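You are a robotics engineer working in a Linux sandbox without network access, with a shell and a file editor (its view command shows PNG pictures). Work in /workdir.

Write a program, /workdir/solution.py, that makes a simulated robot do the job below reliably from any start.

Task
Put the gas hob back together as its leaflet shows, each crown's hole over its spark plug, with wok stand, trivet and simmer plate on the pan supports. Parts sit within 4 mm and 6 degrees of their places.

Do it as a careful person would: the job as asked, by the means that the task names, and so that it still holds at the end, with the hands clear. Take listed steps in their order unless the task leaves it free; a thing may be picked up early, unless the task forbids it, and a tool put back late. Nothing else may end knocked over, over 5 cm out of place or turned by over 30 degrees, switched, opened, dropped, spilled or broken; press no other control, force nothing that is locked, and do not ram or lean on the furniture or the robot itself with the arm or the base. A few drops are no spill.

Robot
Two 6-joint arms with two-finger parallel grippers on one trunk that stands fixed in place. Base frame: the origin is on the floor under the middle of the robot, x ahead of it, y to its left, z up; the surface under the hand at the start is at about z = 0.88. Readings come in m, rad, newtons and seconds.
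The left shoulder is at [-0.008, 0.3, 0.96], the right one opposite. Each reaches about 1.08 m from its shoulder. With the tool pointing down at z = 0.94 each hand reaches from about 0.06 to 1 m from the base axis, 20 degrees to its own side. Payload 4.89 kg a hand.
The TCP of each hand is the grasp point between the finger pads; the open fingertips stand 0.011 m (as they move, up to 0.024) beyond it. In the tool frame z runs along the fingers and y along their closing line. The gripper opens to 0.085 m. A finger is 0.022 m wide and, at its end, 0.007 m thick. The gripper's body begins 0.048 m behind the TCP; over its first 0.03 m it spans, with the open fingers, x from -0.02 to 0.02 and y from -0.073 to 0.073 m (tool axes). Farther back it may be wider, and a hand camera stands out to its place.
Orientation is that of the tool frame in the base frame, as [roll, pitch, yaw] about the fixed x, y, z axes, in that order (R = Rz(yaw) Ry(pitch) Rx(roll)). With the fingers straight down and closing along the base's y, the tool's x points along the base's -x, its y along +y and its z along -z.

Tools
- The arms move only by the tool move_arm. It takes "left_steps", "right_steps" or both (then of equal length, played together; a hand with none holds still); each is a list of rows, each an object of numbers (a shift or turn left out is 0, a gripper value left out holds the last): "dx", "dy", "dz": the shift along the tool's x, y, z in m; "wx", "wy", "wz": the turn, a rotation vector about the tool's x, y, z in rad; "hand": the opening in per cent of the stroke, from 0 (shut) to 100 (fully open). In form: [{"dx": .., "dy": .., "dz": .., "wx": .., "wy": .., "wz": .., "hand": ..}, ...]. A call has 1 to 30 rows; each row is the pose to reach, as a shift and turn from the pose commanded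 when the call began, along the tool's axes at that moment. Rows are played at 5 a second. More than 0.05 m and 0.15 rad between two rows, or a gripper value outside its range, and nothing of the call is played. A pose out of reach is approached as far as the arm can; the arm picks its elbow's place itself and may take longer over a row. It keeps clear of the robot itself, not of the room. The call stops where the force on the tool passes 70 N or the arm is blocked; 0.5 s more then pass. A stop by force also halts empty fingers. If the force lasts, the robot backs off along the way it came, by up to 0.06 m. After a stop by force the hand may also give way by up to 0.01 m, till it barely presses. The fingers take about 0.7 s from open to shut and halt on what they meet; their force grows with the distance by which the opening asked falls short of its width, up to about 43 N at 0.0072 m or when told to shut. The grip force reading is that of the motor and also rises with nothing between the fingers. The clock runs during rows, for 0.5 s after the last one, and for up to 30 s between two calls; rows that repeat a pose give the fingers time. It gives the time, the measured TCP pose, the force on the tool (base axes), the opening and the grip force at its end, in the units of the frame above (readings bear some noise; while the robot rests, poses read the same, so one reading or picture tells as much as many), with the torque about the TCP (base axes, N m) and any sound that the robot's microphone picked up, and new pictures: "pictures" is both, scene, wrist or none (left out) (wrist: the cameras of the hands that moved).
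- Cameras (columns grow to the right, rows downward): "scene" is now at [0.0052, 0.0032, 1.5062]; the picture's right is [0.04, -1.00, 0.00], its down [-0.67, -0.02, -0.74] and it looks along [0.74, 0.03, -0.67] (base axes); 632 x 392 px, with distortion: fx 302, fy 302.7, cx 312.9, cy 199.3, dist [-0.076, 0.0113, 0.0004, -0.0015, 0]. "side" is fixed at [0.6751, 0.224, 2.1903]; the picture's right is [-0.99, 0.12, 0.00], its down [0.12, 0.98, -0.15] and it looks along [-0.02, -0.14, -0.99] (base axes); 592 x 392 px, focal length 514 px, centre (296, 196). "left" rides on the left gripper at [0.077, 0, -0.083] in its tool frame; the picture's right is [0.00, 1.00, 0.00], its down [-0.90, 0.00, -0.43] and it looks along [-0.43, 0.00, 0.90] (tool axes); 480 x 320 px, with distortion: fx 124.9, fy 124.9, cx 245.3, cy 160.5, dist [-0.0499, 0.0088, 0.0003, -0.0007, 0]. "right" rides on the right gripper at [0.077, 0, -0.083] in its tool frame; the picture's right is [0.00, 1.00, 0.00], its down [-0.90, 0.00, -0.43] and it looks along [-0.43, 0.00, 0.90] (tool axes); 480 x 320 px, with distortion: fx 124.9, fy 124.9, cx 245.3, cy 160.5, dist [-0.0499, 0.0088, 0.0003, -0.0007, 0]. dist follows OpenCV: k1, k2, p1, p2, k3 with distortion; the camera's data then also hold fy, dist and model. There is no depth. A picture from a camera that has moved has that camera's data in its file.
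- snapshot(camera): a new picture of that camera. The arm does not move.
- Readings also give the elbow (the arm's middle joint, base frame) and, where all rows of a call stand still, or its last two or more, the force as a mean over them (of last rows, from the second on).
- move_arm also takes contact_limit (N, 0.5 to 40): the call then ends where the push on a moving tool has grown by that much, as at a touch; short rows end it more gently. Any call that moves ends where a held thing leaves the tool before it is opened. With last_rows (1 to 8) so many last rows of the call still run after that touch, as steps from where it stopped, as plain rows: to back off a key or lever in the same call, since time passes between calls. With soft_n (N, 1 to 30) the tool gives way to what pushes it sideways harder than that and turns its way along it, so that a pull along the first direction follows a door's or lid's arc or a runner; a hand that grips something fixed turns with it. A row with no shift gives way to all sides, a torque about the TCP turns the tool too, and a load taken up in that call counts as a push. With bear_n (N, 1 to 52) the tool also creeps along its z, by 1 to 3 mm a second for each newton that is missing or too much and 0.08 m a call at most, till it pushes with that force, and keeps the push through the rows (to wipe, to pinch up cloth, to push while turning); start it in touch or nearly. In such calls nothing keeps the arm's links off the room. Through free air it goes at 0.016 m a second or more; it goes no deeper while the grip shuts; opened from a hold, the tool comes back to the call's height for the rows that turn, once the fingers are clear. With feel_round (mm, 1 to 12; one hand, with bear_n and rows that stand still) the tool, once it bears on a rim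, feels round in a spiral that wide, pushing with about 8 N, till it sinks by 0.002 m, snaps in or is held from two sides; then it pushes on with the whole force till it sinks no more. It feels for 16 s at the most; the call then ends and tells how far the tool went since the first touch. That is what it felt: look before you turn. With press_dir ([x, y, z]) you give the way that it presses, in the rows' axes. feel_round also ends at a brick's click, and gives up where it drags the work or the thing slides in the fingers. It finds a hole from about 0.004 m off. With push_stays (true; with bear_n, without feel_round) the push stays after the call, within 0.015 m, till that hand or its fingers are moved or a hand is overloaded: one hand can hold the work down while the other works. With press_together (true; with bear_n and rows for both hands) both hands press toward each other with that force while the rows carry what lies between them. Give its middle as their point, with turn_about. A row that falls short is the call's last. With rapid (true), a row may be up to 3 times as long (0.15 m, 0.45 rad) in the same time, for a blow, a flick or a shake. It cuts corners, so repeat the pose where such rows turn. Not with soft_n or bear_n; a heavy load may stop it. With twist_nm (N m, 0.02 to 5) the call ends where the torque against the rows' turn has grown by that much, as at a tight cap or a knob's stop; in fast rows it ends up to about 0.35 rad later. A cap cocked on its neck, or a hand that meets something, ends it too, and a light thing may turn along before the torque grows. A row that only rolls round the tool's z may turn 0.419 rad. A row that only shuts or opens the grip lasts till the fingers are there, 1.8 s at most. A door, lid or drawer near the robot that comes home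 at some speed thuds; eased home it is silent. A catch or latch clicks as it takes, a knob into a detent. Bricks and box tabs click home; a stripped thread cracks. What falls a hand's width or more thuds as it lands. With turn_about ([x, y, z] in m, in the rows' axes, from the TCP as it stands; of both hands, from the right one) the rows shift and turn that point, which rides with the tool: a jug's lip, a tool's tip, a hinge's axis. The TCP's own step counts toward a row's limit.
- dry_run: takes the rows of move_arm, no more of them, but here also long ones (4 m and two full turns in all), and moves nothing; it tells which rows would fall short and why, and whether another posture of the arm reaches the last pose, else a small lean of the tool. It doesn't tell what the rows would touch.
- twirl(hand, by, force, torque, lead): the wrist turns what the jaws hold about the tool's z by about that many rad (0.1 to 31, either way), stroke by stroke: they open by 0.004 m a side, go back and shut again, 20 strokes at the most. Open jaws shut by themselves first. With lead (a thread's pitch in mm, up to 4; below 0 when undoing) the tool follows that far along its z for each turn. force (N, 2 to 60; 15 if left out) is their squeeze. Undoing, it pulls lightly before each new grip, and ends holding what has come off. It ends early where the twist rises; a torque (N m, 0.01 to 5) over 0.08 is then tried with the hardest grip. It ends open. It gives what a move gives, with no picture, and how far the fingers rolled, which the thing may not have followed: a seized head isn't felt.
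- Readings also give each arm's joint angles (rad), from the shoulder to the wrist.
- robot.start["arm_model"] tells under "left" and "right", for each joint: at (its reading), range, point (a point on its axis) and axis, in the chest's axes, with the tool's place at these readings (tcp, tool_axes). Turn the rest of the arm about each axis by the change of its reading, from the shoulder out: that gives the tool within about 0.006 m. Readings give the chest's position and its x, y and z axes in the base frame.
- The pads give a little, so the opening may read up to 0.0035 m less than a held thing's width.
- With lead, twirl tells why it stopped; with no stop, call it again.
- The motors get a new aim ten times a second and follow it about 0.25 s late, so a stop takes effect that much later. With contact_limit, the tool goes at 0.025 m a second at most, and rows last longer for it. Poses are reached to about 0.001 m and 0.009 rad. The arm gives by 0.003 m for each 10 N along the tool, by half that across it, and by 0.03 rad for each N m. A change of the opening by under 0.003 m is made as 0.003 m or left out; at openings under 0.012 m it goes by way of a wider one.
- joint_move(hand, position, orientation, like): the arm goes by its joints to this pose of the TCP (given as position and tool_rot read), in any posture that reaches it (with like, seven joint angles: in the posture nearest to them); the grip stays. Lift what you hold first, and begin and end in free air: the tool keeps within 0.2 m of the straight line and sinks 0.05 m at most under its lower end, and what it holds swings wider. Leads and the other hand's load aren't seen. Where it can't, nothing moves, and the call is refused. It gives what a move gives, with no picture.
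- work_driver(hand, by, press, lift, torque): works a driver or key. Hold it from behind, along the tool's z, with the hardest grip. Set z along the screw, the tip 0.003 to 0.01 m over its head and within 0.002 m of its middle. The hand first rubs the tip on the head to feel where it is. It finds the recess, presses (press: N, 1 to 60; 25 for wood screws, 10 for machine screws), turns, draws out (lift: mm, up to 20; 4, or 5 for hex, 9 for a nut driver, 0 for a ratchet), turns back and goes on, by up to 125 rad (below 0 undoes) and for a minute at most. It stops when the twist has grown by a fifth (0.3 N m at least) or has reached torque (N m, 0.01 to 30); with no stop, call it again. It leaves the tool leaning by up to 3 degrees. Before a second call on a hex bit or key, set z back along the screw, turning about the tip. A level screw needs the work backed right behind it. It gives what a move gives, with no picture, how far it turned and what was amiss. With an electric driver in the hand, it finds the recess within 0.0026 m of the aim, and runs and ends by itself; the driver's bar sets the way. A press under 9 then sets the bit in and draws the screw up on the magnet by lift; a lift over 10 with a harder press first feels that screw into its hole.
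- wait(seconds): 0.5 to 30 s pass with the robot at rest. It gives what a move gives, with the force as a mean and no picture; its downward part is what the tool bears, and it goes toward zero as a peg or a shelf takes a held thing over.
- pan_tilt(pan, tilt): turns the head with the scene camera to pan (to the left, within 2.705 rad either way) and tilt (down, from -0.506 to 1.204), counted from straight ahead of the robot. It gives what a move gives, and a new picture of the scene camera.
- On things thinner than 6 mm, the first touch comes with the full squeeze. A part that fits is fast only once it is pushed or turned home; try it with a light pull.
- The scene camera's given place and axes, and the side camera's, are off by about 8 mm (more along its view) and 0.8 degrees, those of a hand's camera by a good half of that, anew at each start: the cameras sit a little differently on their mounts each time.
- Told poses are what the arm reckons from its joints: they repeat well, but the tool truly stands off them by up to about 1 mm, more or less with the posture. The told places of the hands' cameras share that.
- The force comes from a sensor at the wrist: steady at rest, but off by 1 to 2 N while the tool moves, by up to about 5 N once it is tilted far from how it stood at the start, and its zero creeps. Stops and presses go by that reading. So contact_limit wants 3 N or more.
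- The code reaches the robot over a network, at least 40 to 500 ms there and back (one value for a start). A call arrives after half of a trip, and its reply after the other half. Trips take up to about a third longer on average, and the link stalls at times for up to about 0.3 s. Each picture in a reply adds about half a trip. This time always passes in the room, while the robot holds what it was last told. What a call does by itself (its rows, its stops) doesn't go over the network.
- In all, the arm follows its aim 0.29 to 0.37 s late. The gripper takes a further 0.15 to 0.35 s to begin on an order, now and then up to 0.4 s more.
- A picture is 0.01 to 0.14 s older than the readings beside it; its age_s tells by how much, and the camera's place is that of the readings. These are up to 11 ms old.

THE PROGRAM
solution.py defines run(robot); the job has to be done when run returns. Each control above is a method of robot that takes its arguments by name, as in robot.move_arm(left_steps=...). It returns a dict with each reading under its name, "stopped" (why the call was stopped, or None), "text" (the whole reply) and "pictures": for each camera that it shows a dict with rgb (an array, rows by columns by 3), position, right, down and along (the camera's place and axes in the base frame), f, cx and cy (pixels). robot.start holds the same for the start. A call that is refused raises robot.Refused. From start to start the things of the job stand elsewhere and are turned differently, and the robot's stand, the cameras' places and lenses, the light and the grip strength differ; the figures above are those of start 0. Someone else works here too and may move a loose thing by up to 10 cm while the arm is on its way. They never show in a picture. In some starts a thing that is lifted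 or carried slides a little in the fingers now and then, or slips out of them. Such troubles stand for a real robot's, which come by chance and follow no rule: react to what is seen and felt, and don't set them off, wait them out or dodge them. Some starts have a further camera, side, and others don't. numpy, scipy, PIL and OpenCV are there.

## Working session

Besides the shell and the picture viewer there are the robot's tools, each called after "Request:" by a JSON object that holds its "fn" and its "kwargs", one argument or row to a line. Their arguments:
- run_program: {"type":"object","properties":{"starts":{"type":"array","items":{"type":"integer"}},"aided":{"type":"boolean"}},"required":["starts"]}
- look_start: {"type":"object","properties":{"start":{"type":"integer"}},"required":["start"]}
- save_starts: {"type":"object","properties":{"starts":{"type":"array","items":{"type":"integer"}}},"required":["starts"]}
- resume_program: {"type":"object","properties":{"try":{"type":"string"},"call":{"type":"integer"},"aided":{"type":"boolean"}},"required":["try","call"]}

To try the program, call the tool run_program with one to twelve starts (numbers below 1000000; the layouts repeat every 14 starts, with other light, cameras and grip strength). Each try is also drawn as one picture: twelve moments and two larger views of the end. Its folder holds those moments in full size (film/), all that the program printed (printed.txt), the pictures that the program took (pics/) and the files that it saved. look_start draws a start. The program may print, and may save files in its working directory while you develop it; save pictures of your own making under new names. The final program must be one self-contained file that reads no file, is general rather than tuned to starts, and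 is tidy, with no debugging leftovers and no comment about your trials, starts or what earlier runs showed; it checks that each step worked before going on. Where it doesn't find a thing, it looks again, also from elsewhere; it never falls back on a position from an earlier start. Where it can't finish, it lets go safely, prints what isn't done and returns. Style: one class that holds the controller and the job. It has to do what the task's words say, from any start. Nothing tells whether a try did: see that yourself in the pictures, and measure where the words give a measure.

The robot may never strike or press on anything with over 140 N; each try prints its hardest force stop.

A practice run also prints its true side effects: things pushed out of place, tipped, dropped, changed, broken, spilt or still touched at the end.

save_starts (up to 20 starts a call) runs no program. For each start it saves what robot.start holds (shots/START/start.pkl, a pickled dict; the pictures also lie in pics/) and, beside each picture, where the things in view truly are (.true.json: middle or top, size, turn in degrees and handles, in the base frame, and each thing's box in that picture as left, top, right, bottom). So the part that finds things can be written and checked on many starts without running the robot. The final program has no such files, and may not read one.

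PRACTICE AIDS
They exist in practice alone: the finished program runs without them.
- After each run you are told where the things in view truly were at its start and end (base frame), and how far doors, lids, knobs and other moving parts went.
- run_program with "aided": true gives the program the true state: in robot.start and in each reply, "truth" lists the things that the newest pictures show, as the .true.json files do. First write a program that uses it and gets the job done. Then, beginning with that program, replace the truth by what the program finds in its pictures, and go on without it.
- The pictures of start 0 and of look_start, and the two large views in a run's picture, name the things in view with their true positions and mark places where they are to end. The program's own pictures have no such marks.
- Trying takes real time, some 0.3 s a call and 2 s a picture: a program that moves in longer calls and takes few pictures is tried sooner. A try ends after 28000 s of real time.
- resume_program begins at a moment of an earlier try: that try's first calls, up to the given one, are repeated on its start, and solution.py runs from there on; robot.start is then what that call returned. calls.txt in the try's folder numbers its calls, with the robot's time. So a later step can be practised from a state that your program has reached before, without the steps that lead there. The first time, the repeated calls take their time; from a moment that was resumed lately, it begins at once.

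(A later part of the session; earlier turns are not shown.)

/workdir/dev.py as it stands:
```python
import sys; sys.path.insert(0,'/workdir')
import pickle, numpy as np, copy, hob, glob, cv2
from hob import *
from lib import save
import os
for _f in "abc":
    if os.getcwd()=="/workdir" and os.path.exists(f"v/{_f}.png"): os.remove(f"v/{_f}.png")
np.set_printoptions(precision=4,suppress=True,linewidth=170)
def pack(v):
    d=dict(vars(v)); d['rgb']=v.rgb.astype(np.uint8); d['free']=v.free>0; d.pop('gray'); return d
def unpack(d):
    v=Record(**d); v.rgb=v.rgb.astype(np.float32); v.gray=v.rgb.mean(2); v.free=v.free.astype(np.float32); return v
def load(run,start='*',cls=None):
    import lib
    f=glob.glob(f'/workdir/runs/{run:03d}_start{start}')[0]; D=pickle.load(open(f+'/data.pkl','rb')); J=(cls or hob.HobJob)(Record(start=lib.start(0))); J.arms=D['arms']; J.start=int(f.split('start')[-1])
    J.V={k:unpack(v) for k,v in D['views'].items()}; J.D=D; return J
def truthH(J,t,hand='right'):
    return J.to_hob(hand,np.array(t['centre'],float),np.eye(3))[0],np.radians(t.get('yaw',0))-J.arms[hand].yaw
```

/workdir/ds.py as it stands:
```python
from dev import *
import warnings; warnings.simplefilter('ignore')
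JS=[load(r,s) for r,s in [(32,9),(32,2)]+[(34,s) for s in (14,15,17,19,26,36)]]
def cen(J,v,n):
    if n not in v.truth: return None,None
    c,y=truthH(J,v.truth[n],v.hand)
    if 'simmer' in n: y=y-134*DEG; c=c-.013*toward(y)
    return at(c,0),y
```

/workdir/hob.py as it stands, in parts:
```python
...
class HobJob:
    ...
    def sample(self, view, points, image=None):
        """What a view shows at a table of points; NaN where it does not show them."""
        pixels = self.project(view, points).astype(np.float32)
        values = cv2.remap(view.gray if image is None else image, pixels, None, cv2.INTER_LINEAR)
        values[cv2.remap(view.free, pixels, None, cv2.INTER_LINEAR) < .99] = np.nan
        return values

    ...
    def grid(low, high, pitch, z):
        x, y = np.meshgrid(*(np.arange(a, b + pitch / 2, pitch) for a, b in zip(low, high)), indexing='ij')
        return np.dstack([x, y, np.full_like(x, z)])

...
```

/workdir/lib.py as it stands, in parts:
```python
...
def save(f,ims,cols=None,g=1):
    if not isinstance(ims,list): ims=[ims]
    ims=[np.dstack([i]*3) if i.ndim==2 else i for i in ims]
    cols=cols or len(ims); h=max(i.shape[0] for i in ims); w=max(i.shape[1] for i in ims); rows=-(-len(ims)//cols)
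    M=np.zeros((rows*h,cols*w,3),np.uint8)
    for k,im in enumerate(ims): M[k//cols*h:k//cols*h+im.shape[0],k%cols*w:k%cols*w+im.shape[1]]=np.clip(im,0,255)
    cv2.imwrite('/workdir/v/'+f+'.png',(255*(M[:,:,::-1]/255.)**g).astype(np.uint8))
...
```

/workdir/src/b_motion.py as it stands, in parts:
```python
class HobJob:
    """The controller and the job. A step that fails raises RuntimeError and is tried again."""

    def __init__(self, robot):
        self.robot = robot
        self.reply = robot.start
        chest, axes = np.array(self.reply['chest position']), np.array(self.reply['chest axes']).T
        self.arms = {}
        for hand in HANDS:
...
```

```bash
cd /workdir; cat lib.py; ls runs | tr '\n' ' '; nproc
```

```text
import numpy as np, cv2, pickle, os
from scipy.spatial.transform import Rotation as Rot
def rz(a): return Rot.from_rotvec([0,0,a]).as_matrix()
def rv(v): return Rot.from_rotvec(v).as_matrix()
DOWN=np.diag([-1.,1,-1])
def down(yaw=0,tilt=0):
    "yaw: heading the hand camera looks toward; tilt: fingers lean toward that heading"
    return rz(yaw)@rv([0,-tilt,0])@DOWN
class Dev:
    def __init__(s,robot):
        s.r=robot; s.last=robot.start; s.cmd={}; s.n=0; s.log=[]
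        for h in ('left','right'): s.cmd[h]=s.pose(h)
    def pose(s,h):
        return np.array(s.last[h+'_position'],float),Rot.from_euler('xyz',s.last[h+'_tool_rot']).as_matrix()
    def rows(s,h,p,R,n,hand=None):
        p0,R0=s.cmd[h]; d=R0.T@(np.array(p)-p0); w=Rot.from_matrix(R0.T@R).as_rotvec()
        out=[]
        for i in range(1,n+1):
            a=i/n; r=dict(zip(('dx','dy','dz','wx','wy','wz'),map(float,list(d*a)+list(w*a))))
            if hand is not None: r['hand']=float(hand)
            out.append(r)
        return out
    def go(s,h,p=None,R=None,hand=None,step=.045,turn=.14,hold=0,**kw):
        p0,R0=s.cmd[h]
        if p is not None or R is not None:
            p=p0 if p is None else np.array(p,float); R=R0 if R is None else R
            if np.linalg.norm(s.pose(h)[0]-p0)<.0015 or np.linalg.norm(s.last[h+'_ft_force'])<3: p0,R0=s.cmd[h]=s.pose(h)
        else: p,R=p0,R0
        w=Rot.from_matrix(R0.T@R).as_rotvec()
        n=int(max(1,np.ceil(np.linalg.norm(p-p0)/step),np.ceil(np.linalg.norm(w)/turn)))
        if n+hold>30:
            s.go(h,(p+p0)/2,R0@rv(w/2),hand,step,turn,**kw)
            if s.last['stopped']: return s.last
            return s.go(h,p,R,hand,step,turn,hold,**kw)
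        rows=s.rows(h,p,R,n,hand); rows+=[rows[-1]]*hold
        s.last=s.r.move_arm(**{h+'_steps':rows},**kw)
        pm,Rm=s.pose(h)
        if s.last['stopped']:
            ('changed by' in s.last['stopped']) or print('STOP',h,s.last['stopped'][:75],np.round(pm,4),s.last[h+'_ft_force']); s.cmd[h]=(pm,Rm)
        else:
            s.cmd[h]=(p,R)
            e=np.linalg.norm(pm-p)
            if e>.004 and np.linalg.norm(s.last[h+'_ft_force'])<4: print("short",h,np.round(p,3),np.round(pm,3),s.last["text"].split("\n")[-1][:200]); s.cmd[h]=(pm,Rm)
        return s.last
    def grip(s,h,pct,hold=3): return s.go(h,hand=pct,hold=hold)
    def snap(s,c,name=None):
        r=s.r.snapshot(camera=c); p=dict(r['pictures'][c])
        for k in s.last:
            if k not in('pictures','text'): p['r_'+k]=s.last[k]
        p['truth']=r.get('truth')
        name=name or f'{s.n:03d}'; s.n+=1
        pickle.dump(p,open(f'{name}.pkl','wb')); return p
    def camat(s,h,target,dist,along,up=(0,0,1)):
        "tool pose that puts the hand camera at dist from target looking along"
        a=np.array(along,float); a/=np.linalg.norm(a); u=np.array(up,float); u=u-a*(u@a); u/=np.linalg.norm(u)
        C=np.column_stack([np.cross(u,a),u,a])  # right, down(=up: picture is upside down), along
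        T=np.column_stack([[0,1,0],[-.9027,0,-.4303],[-.4303,0,.9027]])
        R=C@T.T; u_,_,v_=np.linalg.svd(R); R=u_@v_
        return np.array(target)-a*dist-R@np.array([.077,0,-.083]),R
    def truth(s):
        t=s.last.get('truth'); t=t['things'] if isinstance(t,dict) else t
        return {x['name']:x for x in t}
class Pic:
    def __init__(s,p):
        if isinstance(p,str): p=pickle.load(open(p,'rb'))
        s.d=p; s.rgb=p['rgb']; s.p=np.array(p['position'],float)
        u,_,v=np.linalg.svd(np.column_stack([p['right'],p['down'],p['along']])); s.R=u@v
        s.f=np.array([p['f'],p.get('fy',p['f'])]); s.c=np.array([p['cx'],p['cy']]); s.k=np.array(p.get('dist',np.zeros(5)),float)
    def proj(s,P):
        q=(np.asarray(P,float)-s.p)@s.R; x=q[...,0]/q[...,2]; y=q[...,1]/q[...,2]; r=x*x+y*y; k=s.k
        g=1+k[0]*r+k[1]*r*r+k[4]*r**3
        uv=np.stack([x*g+2*k[2]*x*y+k[3]*(r+2*x*x),y*g+k[2]*(r+2*y*y)+2*k[3]*x*y],-1)*s.f+s.c
        uv[q[...,2]<=0]=-1e3
        return uv
    def ray(s,uv):
        uv=np.asarray(uv,float); K=np.array([[s.f[0],0,s.c[0]],[0,s.f[1],s.c[1]],[0,0,1]])
        n=cv2.undistortPointsIter(uv.reshape(-1,1,2),K,s.k,None,None,(3,30,1e-9)).reshape(uv.shape)
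        d=np.concatenate([n,np.ones(n.shape[:-1]+(1,))],-1)@s.R.T
        return d/np.linalg.norm(d,axis=-1,keepdims=True)
    def hit(s,uv,z):
        d=s.ray(uv); return s.p+d*((z-s.p[2])/d[...,2:])
    def ortho(s,c,half,res,ex=(0,-1,0),ey=(-1,0,0)):
        hx,hy=(half,half) if np.isscalar(half) else half
        a=np.arange(-hx,hx+res/2,res); b=np.arange(-hy,hy+res/2,res)
        P=np.array(c)+a[None,:,None]*np.array(ex,float)+b[:,None,None]*np.array(ey,float)
        uv=s.proj(P).astype(np.float32)
        return cv2.remap(s.rgb,uv[...,0],uv[...,1],cv2.INTER_CUBIC)
def tri(pics,uvs):
    A=np.zeros((3,3));b=np.zeros(3)
    for p,u in zip(pics,uvs):
        d=p.ray(u); M=np.eye(3)-np.outer(d,d); A+=M; b+=M@p.p
    return np.linalg.solve(A,b)
def start(s): return pickle.load(open(f'/workdir/shots/{s}/start.pkl','rb'))
def save(f,ims,cols=None,g=1):
    if not isinstance(ims,list): ims=[ims]
    ims=[np.dstack([i]*3) if i.ndim==2 else i for i in ims]
    cols=cols or len(ims); h=max(i.shape[0] for i in ims); w=max(i.shape[1] for i in ims); rows=-(-len(ims)//cols)
    M=np.zeros((rows*h,cols*w,3),np.uint8)
    for k,im in enumerate(ims): M[k//cols*h:k//cols*h+im.shape[0],k%cols*w:k%cols*w+im.shape[1]]=np.clip(im,0,255)
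    cv2.imwrite('/workdir/v/'+f+'.png',(255*(M[:,:,::-1]/255.)**g).astype(np.uint8))
class Arm:
    def __init__(s,start,h):
        m=start['arm_model'][h]; k=[0,1,3,4,5,6]; c=np.array(start['chest position'])
        s.q0=np.array(m['at'])[k]; s.lim=np.array(m['range'])[k]; s.pt=np.array(m['point'])[k]+c; s.ax=np.array(m['axis'])[k]
        s.ax/=np.linalg.norm(s.ax,axis=1)[:,None]; s.tcp=np.array(m['tcp'])+c; s.R=np.array(m['tool_axes']).T
    def fk(s,q):
        R=np.eye(3); t=np.zeros(3); P=[];A=[]
        for i in range(6):
            P.append(R@s.pt[i]+t); A.append(R@s.ax[i]); Q=cv2.Rodrigues(s.ax[i]*(q[i]-s.q0[i]))[0]
            t=t+R@(s.pt[i]-Q@s.pt[i]); R=R@Q
        return R@s.tcp+t,R@s.R,np.array(P),np.array(A)
    def ik(s,p,R,q=None):
        q=np.array(s.q0 if q is None else q)
        for it in range(60):
            t,Q,P,A=s.fk(q); e=np.r_[p-t,.3*cv2.Rodrigues(R@Q.T)[0].ravel()]
            if np.linalg.norm(e)<2e-4: return q
            J=np.vstack([np.cross(A,t-P).T,.3*A.T]); dq=J.T@np.linalg.solve(J@J.T+1e-4*np.eye(6),e)
            q=np.clip(q+dq*min(1,.4/np.abs(dq).max()),s.lim[:,0],s.lim[:,1])
        return None
def toK(s):
    s%=14
    if s in(9,12): return rz(-np.pi/4),np.array([.1763,.1061,0])
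    return np.eye(3),np.array([0,{0:0,8:0,1:.05,2:.15,5:.15,7:.15,11:.15}.get(s,.1),0])

def ext(w): return .0105+np.sqrt(.0571**2-(w/2-.005)**2)-.043
def tr(d,h,name,tag):
    t=[x for x in d.snap(h,tag)['truth'] if x['name']==name]
    L=d.last; print(tag,'tcp',L[h+'_position'],'w',L[h+'_grip_width'],L[h+'_finger_force'],'F',L[h+'_ft_force'],[(x['centre'],x['yaw'],x['tilt']) for x in t[:1]])
    return t[0] if t else None

B0=np.array([-.0007,.0013,0])
BURN={'wok':(.6545,-.2262,113),'medium':(.8554,-.239,-28),'large':(.8532,-.5515,-21),'small':(.6526,-.552,-15.6)}
def burner(n): return np.array([BURN[n][0]+.0008,BURN[n][1]+.0006,0])
def U(a): return np.array([np.cos(a),np.sin(a),0])
def at(p,z): return np.array([p[0],p[1],z])
def pct(w): return float(np.clip(w/.00085,0,100))
def show(d,h,tag=''):
    L=d.last; print(tag,'tcp',L[h+'_position'],'w',L[h+'_grip_width'],L[h+'_finger_force'],'F',L[h+'_ft_force'],'T',L[h+'_ft_torque'])
rad=np.radians
def T1(d,name,h='right'):
    t=[x for x in d.r.snapshot(camera=h)['truth'] if x['name']==name]
    return t[0] if t else None
def path(d,h,poses,**kw):
    p0,R0=d.cmd[h]; rows=[]
    for p,R,hand in poses:
        r=dict(zip(('dx','dy','dz','wx','wy','wz'),map(float,list(R0.T@(p-p0))+list(Rot.from_matrix(R0.T@R).as_rotvec())))); r['hand']=float(hand); rows.append(r)
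    d.last=d.r.move_arm(**{h+'_steps':rows},**kw)
    if d.last['stopped']: print('STOP',d.last['stopped'][:80]); d.cmd[h]=d.pose(h)
    else: d.cmd[h]=(np.array(poses[-1][0]),poses[-1][1])
002_start9 003_start0 004_start0 005_start0 006_start0 007_start0 008_start0 009_start0 010_start0 011_start0 012_start0 013_start0 014_start0 015_start0 016_start0 017_start0 018_start0 019_start0 020_start0 021_start0 022_start0 023_start0 024_start0 025_start0 026_start0 027_start0 028_start0 029_start0 030_start0 031_start0 032_start2 032_start9 033_start14 033_start15 033_start17 033_start19 033_start26 033_start36 034_start14 034_start15 034_start17 034_start19 034_start26 034_start36 2
```

```bash
cd /workdir && cat runs/029_start0/solution.py; echo ------; cat runs/031_start0/solution.py
```

```text
import sys,os; sys.path.insert(0,'/workdir')
from lib import *
def run(robot):
    d=Dev(robot); h='right'; T=d.truth()
    def st(tag,name=None,h='right'):
        name=name or cur; L=d.last; t=d.truth().get(name) or T1(d,name,h) or {}; print(tag,L[h+'_position'],L[h+'_grip_width'],L[h+'_ft_force'],t.get('centre'),t.get('yaw'),t.get('tilt')); return t
    d.go('left',[.3,.35,1.3],down(0))
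    cur=name='large burner crown'; c=np.array(T[name]['centre'])+B0; y0=rad(T[name]['yaw']); yaw=rad(45); beta=rad(10); back=.013
    R=down(yaw-np.pi,-beta); k=R@[-.011,0,.0108]; p=c-back*U(yaw); z0=.8974-back*np.tan(beta)
    d.go(h,[.65,-.05,1.05],down(-1.2)); d.go(h,[.72,.05,1.0],R,hand=100); d.go(h,at(p,.91)-k,R); d.go(h,at(p,.90)-k,R); d.go(h,at(p,z0-.020)-k,R,step=.004,hold=1); st('wedge')
    off=at(c,.88)-d.pose(h)[0]
    d.go(h,at(p,.945)-k,R,step=.01)
    b=burner('large'); turn=rad(BURN['large'][2])-y0; R2=rz(turn)@R; off=rz(turn)@off
    d.go(h,[.75,-.15,.96],rz(turn/2)@R); d.go(h,at(b,.93)-off,R2)
    d.go(h,at(b,.905)-off,R2); d.go(h,at(b,.88)-off,R2,step=.002,contact_limit=4); st('touch')
    d.last=robot.move_arm(right_steps=[dict(dx=0)]*3,bear_n=8,feel_round=4,press_dir=list(R2.T@[0,0,-1.])); d.cmd[h]=d.pose(h); st('felt')
    p=d.pose(h)[0]; d.go(h,p-U(yaw+turn)*.025,R2,step=.003); d.go(h,at(p-U(yaw+turn)*.025,.97),R2); st('l_end')
    cur=name='large burner cap'
    c=np.array(T[name]['centre'])+B0; R=down(rad(-90)); w=.05; edge=-.1015+.0006; back=np.sqrt(.0497**2-(w/2)**2)+.011; z=.881+ext(w)
    d.go(h,[c[0],c[1]+back+.003,1.0],R,hand=pct(w)); d.snap(h,'a'); c=np.array(st('pre')['centre'])+B0
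    d.go(h,[c[0],c[1]+back+.003,z+.01],R); d.go(h,[c[0],c[1]+back+.003,z],R,step=.004); d.go(h,[c[0]-.005,edge+.0497+back-.006,z],R,step=.004,contact_limit=5); t=st('pushed')
    d.go(h,d.pose(h)[0]+[0,.004,.05],R)
    c=np.array(t['centre'])+B0; e=np.array([0,-1.,0]); Z=np.array([0,0,1.]); D=.099
    def tool(r):
        y=e*np.cos(r)+Z*np.sin(r); z=e*np.sin(r)-Z*np.cos(r); y=-y; return np.column_stack([np.cross(y,z),y,z])
    w=.028; H=pct(w); r0=rad(12.5); pr=.0028; kt=np.array([0,w/2,ext(w)]); R=tool(r0); k=R@kt
    P=at(c-e*(D/2+.003),.8815)
    d.go(h,P-k+[0,0,.04],R,hand=H); d.go(h,P-k+[0,0,.008],R); d.go(h,P-k-[0,0,.004],R,step=.002,contact_limit=3); st('floor')
    P=d.pose(h)[0]+k; d.go(h,P-k+e*.008,R,step=.002,contact_limit=4); st('side'); P=d.pose(h)[0]+k; C=P+e*D; d.snap(h,'side')
    d.go(h,P-k+e*pr,R,step=.002,hold=1); st('press')
    def pose(th):
        t=rad(th); R=tool(r0+(rad(-40)-r0)*np.clip((th-15)/80,0,1)); return C+(D-pr-.001*np.sin(t))*(-e*np.cos(t)+Z*np.sin(t))-R@kt,R,H
    t0=0
    for th in (6,15,30,45,60,75,85,92,100):
        path(d,h,[pose(t0+(th-t0)*j/5) for j in range(1,6)]); x=st(f'th{th}'); t0=th
        if th in(60,100): d.snap(h,f'th{th}')
        if th>5 and x['tilt']<1: return
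    p,R=d.cmd[h]; path(d,h,[(p+Z*.002*j,R,H) for j in (1,2,3,3,3)]); st('free'); d.snap(h,'free')
    t=rad(103); R=tool(rad(-13)); u=-e*np.cos(t)+Z*np.sin(t); p=C-e*.0025+u*(D-.022+ext(.005)-.003)
    d.go(h,p,R,step=.005,turn=.08); st('astride'); d.snap(h,'astride'); d.grip(h,0); st('pinch')
    d.go(h,p+Z*.05,R,step=.01); st('up'); d.snap(h,'up')
    U0=U(rad(-55)); pit=rad(25); f=U0*np.cos(pit)-Z*np.sin(pit); y=-(Z*np.cos(pit)+U0*np.sin(pit)); R=np.column_stack([np.cross(y,f),y,f]); kF=R@[0,.0025,.1017]; top=.9085
    F=at(b+U0*.0495,top); d.go(h,[.75,-.3,1.06],R,step=.03,turn=.1); d.go(h,F-kF+Z*.03,R,step=.03); st('over'); d.snap(h,'over'); print(d.last['right_joint angles'])
    d.go(h,F-kF+Z*.006,R,step=.01); d.go(h,F-kF-Z*.008,R,step=.002,contact_limit=3); st('touch'); d.snap(h,'touch')
    w=.02; d.grip(h,pct(w)); st('open'); k=R@[0,w/2,ext(w)]
    for r,z in ((.036,.012),(.043,.007),(.047,0),(.056,-.002),(.07,0)):
        d.go(h,at(b-U0*r,top+z)-k,R,step=.003); st(f'r{r}')
    d.go(h,d.pose(h)[0]+Z*.05,R); d.go(h,at(b,1.0)-[.03,0,0],down(0),hand=100); d.snap(h,'end'); st('end'); st('crown','large burner crown')
------
import sys,os; sys.path.insert(0,'/workdir')
from lib import *
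def pit(th,s=1):
    return down(0,np.pi/2-th)@rz(s*np.pi/2)
def run(robot):
    d=Dev(robot); T=d.truth(); h='right'; Z=np.array([0,0,1.])
    def st(tag,name=None,h='right'):
        name=name or cur; L=d.last; t=d.truth().get(name) or T1(d,name,h) or {}; print(tag,L[h+'_position'],L[h+'_grip_width'],L[h+'_ft_force'],t.get('centre'),t.get('yaw'),t.get('tilt')); return t
    d.go('left',[.3,.35,1.3],down(0)); d.last=robot.pan_tilt(pan=-.4,tilt=.65)
    S={'left':((.7547,-.2695),-1,((.03,.033),0,.919),((.016,.005),-90,.889)),'right':((.7535,-.5523),0,((.016,.022),-90,.889),((-.008,0),0,.917))}
    def fine(side,t,extra):
        tg,ty,A,B=S[side]; tg=np.array([*tg,0])+B0+extra; Q=rz(rad(ty))
        for loc,yaw,z in (A,B):
            c=np.array(t['centre'])+B0; Qc=rz(rad(t['yaw']+90)); R=down(rad(yaw+ty)); p=c+Qc@[*loc,0]+[.003,.003,0]; z+=ext(.01)
            d.go(h,at(p,.98),R,hand=pct(.036)); d.go(h,at(p,z+.02),R); d.go(h,at(p,z),R,step=.004,contact_limit=5); d.grip(h,0); st('pinch')
            if loc==B[0]:
                d.go(h,at(p,z+.011),R,step=.003); st('lift'); p=tg+Q@[*loc,0]; d.go(h,at(p,z+.011),R,step=.003,hold=1); st('shift')
                d.go(h,at(p,z-.005),R,step=.003); st('set')
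            d.grip(h,pct(.03)); d.go(h,at(p,.98),R); t=st('free')
        return t
    for side,y,s in (('left',-.285,-1),('right',-.537,-1)):
        cur=name=side+' pan support'; c=np.array(T[name]['centre']); a=rad(14); n=np.array([np.cos(a),0,-np.sin(a)]); u=np.array([np.sin(a),0,np.cos(a)])
        bar=c+.1975*u-.012*n; bar[1]=y; L0=.390; hinge=bar-L0*u; R=pit(a,s); dep=.008
        d.go(h,[.7,y,1.25],pit(rad(60),s),hand=pct(.04)); d.go(h,bar-.1*n,R); d.snap(h,name[0]+'_pre')
        d.go(h,bar-dep*n,R,step=.01,contact_limit=4); d.grip(h,0); st('shut')
        def pose(ph,th):
            R=pit(rad(th),s); k=np.cos(rad(min(ph,90))); return hinge+(L0+.012*k)*np.array([-np.cos(rad(ph)),0,np.sin(rad(ph))])+[0,0,.008*k]-dep*R[:,2],R,0
        ph0,th0=104,14
        for ph,th in ((90,14),(75,14),(60,14),(45,14),(30,14),(14,14),(10,35),(7,55),(5,75),(3,90)):
            path(d,h,[pose(ph0+(ph-ph0)*k/5,th0+(th-th0)*k/5) for k in range(1,6)]); ph0,th0=ph,th
            if ph in(90,45,14,3): st(f'ph{ph}')
            if d.last['stopped']: break
        p=d.pose(h)[0]; R=d.cmd[h][1]; d.go(h,at(p,.89),R,step=.002,contact_limit=18); st('down'); d.grip(h,pct(.022)); d.go(h,at(p,.98),R); t=st('landed')
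        t=fine(side,t,[0,.006,0] if side=='left' else [0,0,0])
    cur='left pan support'; fine('left',st('left'),[0,0,0])
    def place(name,grip,yaw,ztip,w,op,tgt,turn):
        nonlocal cur; cur=name
        R=down(yaw); z=ztip+ext(w); c=np.array(T[name]['centre'])+B0
        d.go(h,at(grip,1.03),R,hand=pct(op)); d.go(h,at(grip,z+.025),R); d.go(h,at(grip,z),R,step=.004,contact_limit=4); d.grip(h,0); st('shut')
        d.go(h,at(grip,z+.02),R,step=.006); st('up'); d.go(h,at(grip,z+.09),R,step=.02); d.snap(h,name[0]+'_held')
        R=down(yaw+turn); q=tgt+rz(turn)@(grip-cen); d.go(h,at(q,z+.09),R,step=.03,turn=.1); st('over')
        for off in ((0,0),(.002,0),(.004,0),(0,.003),(0,0)):
            p=q+[*off,0]; d.go(h,at(p,z+.057),R,step=.02); d.go(h,at(p,z+.03),R,step=.002,contact_limit=4); st(f'off{off}'); 
            if off!=(0,0) or p is q: pass
        d.go(h,d.pose(h)[0]-Z*.002,R); d.grip(h,pct(op)); d.go(h,at(q,1.05),R); st('end')
    n='simmer plate'; a=rad(T[n]['yaw']-134); sz=T[n]
    import json; print(sz)
    c=np.array(T[n]['centre'])+B0; cen=c-.0093*np.sqrt(2)*U(a)
    place(n,cen+U(a)*.068,a,.888,.017,.035,at(burner('large'),cen[2]),rad(136)-a)
    n='brass trivet'; cen=np.array(T[n]['centre'])+B0; a=rad(T[n]['yaw']+90)
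    place(n,cen+U(a-np.pi/2)*.046,a,.886,.009,.024,at(burner('small'),cen[2]),-a)
    n='wok stand'; cen=np.array(T[n]['centre'])+B0; a=rad(T[n]['yaw']+90)
    place(n,cen+U(a)*.068,a-np.pi/2,.888,.0096,.026,at(burner('wok')+[.0017,.0058,0],cen[2]),rad(-1)-a)
    for j,(x,y) in enumerate([(.62,-.23),(.82,-.55),(.62,-.55)]):
        d.go(h,[x,y,1.03],down(0,.2),hand=100); d.snap(h,f'top{j}')
```

View /workdir/start0/pics/000_side.png

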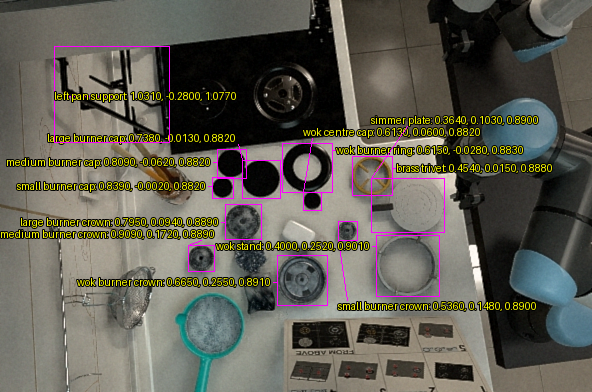

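View /workdir/start0/pics/000_scene.png

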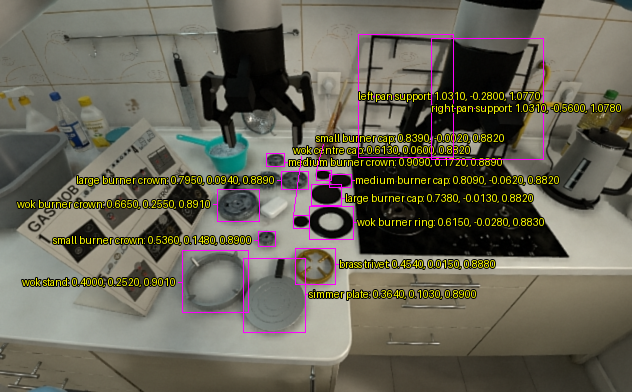

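```bash
cd /workdir && cat > t10.py <<'E'
import json,glob,numpy as np,lib
T={}
for n in range(14):
    R,t=lib.toK(n)
    for f in glob.glob(f'shots/{n}/**/*.true.json',recursive=True):
        d=json.load(open(f)); d=d['things'] if isinstance(d,dict) else d
        for x in d:
            if 'centre' in x:
                c=R.T@(np.array(x['centre'])-t)-[.7305,-.39,.88]; T.setdefault(x['name'],{})[n]=(c,x.get('yaw',0)-np.degrees(np.arctan2(R[1,0],R[0,0])),x.get('size'))
for k,v in T.items():
    C=np.array([a[0] for a in v.values()]); print(k.ljust(22),len(C),C.min(0).round(3),C.max(0).round(3),[int(a[1]) for a in v.values()],list(v.values())[0][2])
E
python t10.py; cat runs/034_start14/printed.txt | head; ls runs/034_start14
```

```text
medium burner crown    14 [0.156 0.485 0.009] [0.203 0.578 0.009] [86, 154, -175, -25, 175, 97, -117, 3, 114, 92, 89, -14, -68, 96] [0.065, 0.065, 0.018]
medium burner cap      14 [0.079 0.328 0.002] [0.096 0.338 0.002] [-90, -90, -94, -90, -90, -90, -90, -90, -90, -90, -90, -90, -90, -90] [0.074, 0.074, 0.005]
wok burner crown       14 [-0.154  0.637  0.011] [-0.057  0.683  0.011] [-98, -90, -89, -72, -90, -82, -90, -95, -90, -91, -90, -92, -90, -92] [0.124, 0.124, 0.022]
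wok centre cap         14 [-0.213  0.443  0.002] [-0.118  0.673  0.002] [-90, 19, 8, -90, 149, -90, -90, -92, -73, 70, 31, -41, 190, -90] [0.046, 0.046, 0.005]
wok burner ring        14 [-0.154  0.355  0.003] [-0.115  0.388  0.003] [-90, 83, -90, -90, -93, -90, -90, -92, -92, -90, -93, -100, -90, -90] [0.13, 0.13, 0.006]
large burner crown     14 [0.064 0.483 0.009] [0.078 0.485 0.009] [-153, -153, -153, -153, -153, -153, -153, -153, -162, 203, -153, -153, 207, -153] [0.089, 0.089, 0.018]
large burner cap       14 [-0.009  0.357  0.002] [0.008 0.377 0.002] [-90, -90, -90, -90, -90, -90, -90, -90, -90, -90, -90, -90, -90, -90] [0.099, 0.099, 0.005]
small burner crown     14 [-0.2    0.498  0.01 ] [-0.16   0.562  0.01 ] [-10, -27, -12, 2, 8, -4, 4, -15, 0, 2, 25, -3, 15, 37] [0.047, 0.047, 0.02]
small burner cap       14 [0.108 0.388 0.002] [0.207 0.484 0.002] [-90, -90, -148, -90, -90, -90, -90, -90, -90, -90, -90, -90, -90, -90] [0.054, 0.054, 0.005]
left pan support       14 [0.3   0.11  0.197] [0.302 0.111 0.197] [-89, -89, -89, -89, -89, -89, -89, -89, -89, -89, -89, -89, -89, -89] [0.277, 0.402, 0.046]
right pan support      14 [ 0.3   -0.171  0.198] [ 0.301 -0.17   0.198] [-90, -90, -90, -90, -90, -90, -90, -90, -90, -90, -90, -90, -90, -90] [0.277, 0.402, 0.046]
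wok stand              14 [-0.385  0.631  0.021] [-0.254  0.66   0.021] [-77, -84, -80, -81, -84, -88, -83, -91, -92, -91, -78, -90, -87, -101] [0.153, 0.153, 0.042]
brass trivet           14 [-0.309  0.386  0.008] [-0.259  0.43   0.008] [-93, -90, -106, -91, -77, -78, -91, -95, -91, -94, -99, -55, -84, -92] [0.101, 0.101, 0.016]
simmer plate           14 [-0.384  0.461  0.01 ] [-0.338  0.532  0.01 ] [133, 142, 135, 131, 132, 146, 150, 160, 134, 153, 117, 142, 132, 135] [0.158, 0.158, 0.02]
medium burner knob     9 [-0.198  0.     0.016] [-0.197  0.     0.016] [0, 0, 0, 0, 0, 45, 0, 45, 0] None
hood fan switch        4 [-0.117  0.064  0.729] [-0.117  0.064  0.729] [0, 0, 45, 0] None
soap bar               2 [-0.07   0.533  0.013] [-0.07   0.533  0.013] [-36, -36] [0.079, 0.05, 0.026]
hood light switch      2 [-0.117 -0.036  0.729] [-0.117 -0.036  0.729] [0, 0] None
wok burner knob        6 [-0.198 -0.06   0.016] [-0.197 -0.059  0.016] [0, 0, 0, 0, 45, 0] None
left 7 0.1 [ 0.7304 -0.3902  0.8813] 0.07 [-0.0011  0.0019 -0.0038  0.0058  0.0012 -0.0039]
no station 0.15 0.42
unreachable medium burner crown
unreachable small burner cap
153.8
calls.txt
data.pkl
film
film.png
pics
printed.txt
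solution.py
```

```bash
cd /workdir && cat > t11.py <<'E'
from ds import *
ims=[]
for J in [JS[2],JS[4],JS[6]]:
    V=[v for k,v in J.V.items() if k.startswith('sur')]
    g=J.grid((-.5,.2),(.33,.85),.0017,.005)
    im=np.nan_to_num(np.nanmedian([J.sample(v,g,v.rgb) for v in V],0))
    ims.append(im[::-1,::-1])
save('a',ims)
E
python t11.py
```

```text
(no output)
```

View /workdir/v/a.png

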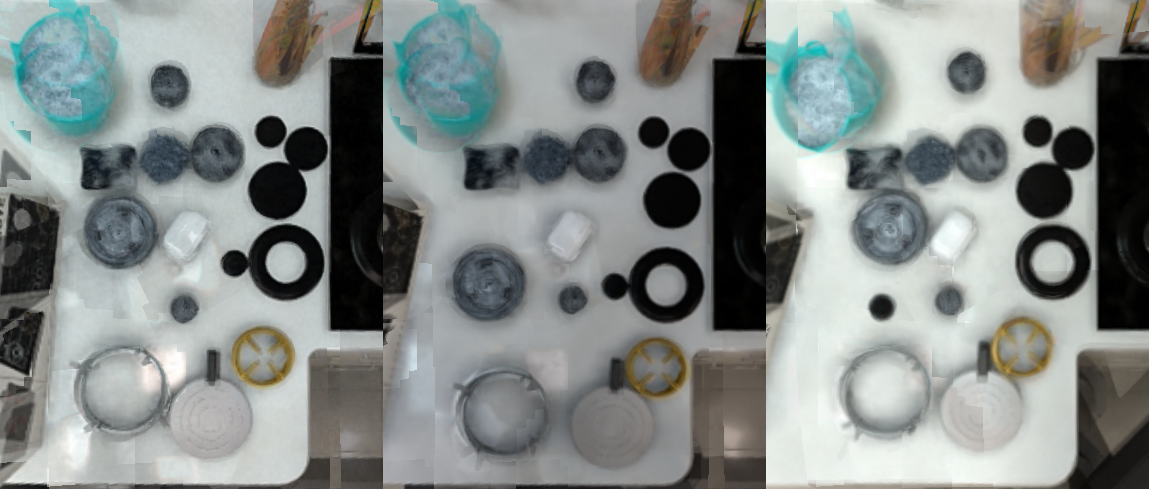

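```bash
cd /workdir && cat > t11.py <<'E'
from ds import *
for J in JS[2:6]:
    out=[]
    for k,v in list(J.V.items())[3:]:
        s=J.sample(v,J.table[::4,::4],v.rgb)[J.worktop[::4,::4]]
        out.append((k[:3],int(np.nan_to_num(np.nanpercentile(s[:,1],65))),int(np.isfinite(s[:,1]).mean()*100),int(np.percentile(v.gray,90))))
    print(J.start,' '.join(f'{a}:{b}/{c}/{d}' for a,b,c,d in out[::2]+out[-1:]))
J=JS[2]; save('a',[v.rgb for k,v in J.V.items() if k.startswith('b')]+[v.rgb for k,v in J.V.items() if k.startswith('wok stand')][:2],2)
E
python t11.py
```

```text
14 cal:193/18/194 cal:183/17/173 cal:184/80/179 cal:181/42/193 sur:222/86/212 sur:187/100/195 med:147/39/178 med:147/30/170 wok:177/43/202 wok:149/34/176 wok:149/18/165 lar:135/28/178 lar:154/30/179 sma:159/38/176 sma:147/31/173 wok:174/25/176 wok:171/45/194 bra:151/29/170 bra:163/27/183 sim:179/38/186 sim:188/40/197 bwo:149/14/161 bwo:149/14/161
15 cal:147/17/165 cal:155/16/161 cal:170/79/185 cal:168/39/182 sur:169/85/170 sur:167/100/182 med:133/29/151 med:136/27/150 wok:165/31/194 wok:163/26/207 wok:136/28/157 lar:157/35/179 lar:165/32/186 sma:162/36/174 sma:146/38/179 sma:141/20/160 wok:154/33/187 wok:133/20/193 bra:172/30/200 bra:142/26/170 sim:172/37/179 sim:152/23/161 bwo:168/13/156
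17 cal:135/17/146 cal:141/16/144 cal:164/80/161 cal:156/41/164 sur:167/85/166 sur:147/100/160 med:124/30/149 wok:135/32/153 wok:143/32/161 wok:148/29/159 lar:134/30/155 lar:134/29/154 sma:148/29/170 sma:146/28/164 sma:143/27/154 wok:134/43/162 wok:138/42/160 bra:130/27/142 bra:136/22/147 sim:146/44/152 sim:149/43/152 bwo:184/15/157 bwo:184/15/157
19 cal:176/16/179 cal:156/16/157 cal:202/80/208 cal:175/41/191 sur:205/85/200 sur:183/100/197 sur:183/66/197 med:167/33/198 wok:171/35/203 wok:164/25/224 wok:154/21/175 lar:167/34/199 lar:154/34/187 sma:191/30/209 sma:205/32/227 sma:173/20/192 wok:173/44/206 wok:157/33/194 bra:166/29/197 bra:153/28/181 sim:183/31/207 sim:195/19/223 bme:145/14/151 bme:145/14/151
```

View /workdir/v/a.png

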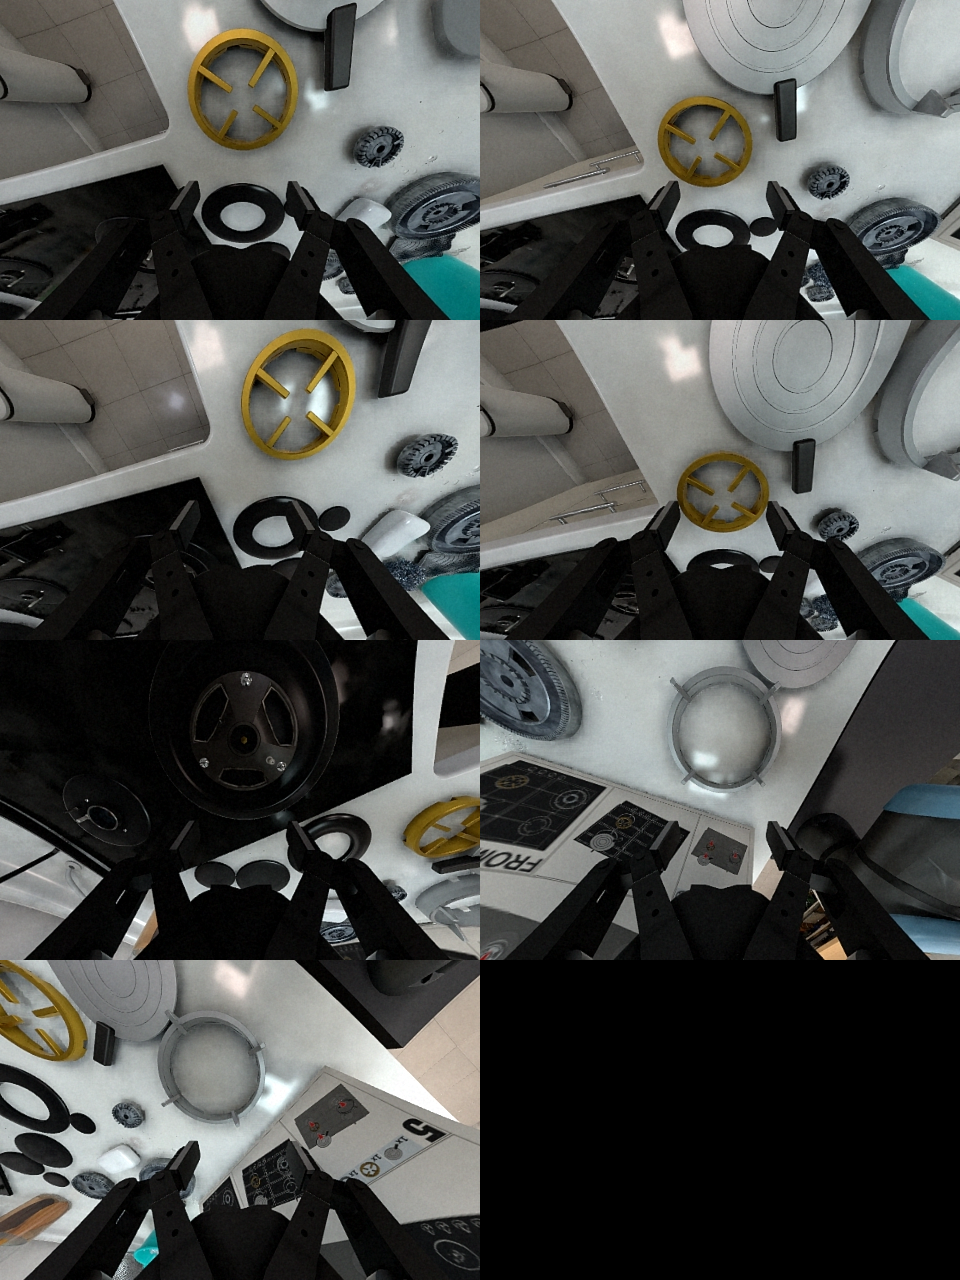

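```bash
cd /workdir && python - <<'E'
s=open('src/a_head.py').read()
i=s.index('class HobJob:')
open('src/a_head.py','w').write(s[:i])
open('src/b_class.py','w').write(s[i:]) if False else None
print(s[i:][:100] if i>0 else '')
E
head -5 src/b_motion.py; tail -5 src/a_head.py
```

```text
class HobJob:
    """The controller and the job. A step that fails raises RuntimeError and is tried again."""

    def __init__(self, robot):
        self.robot = robot
                     [(-.014, half - .002, tip - .062), (.014, half + .024, tip - .036)],
                     [(-.02, .7 * half, -.1), (.02, .058 + .35 * half, tip - .06)],
                     [(-.035, 0, -.24), (.035, .04, -.062)]])

Traceback (most recent call last):
  File "<stdin>", line 2, in <module>
ValueError: substring not found
```

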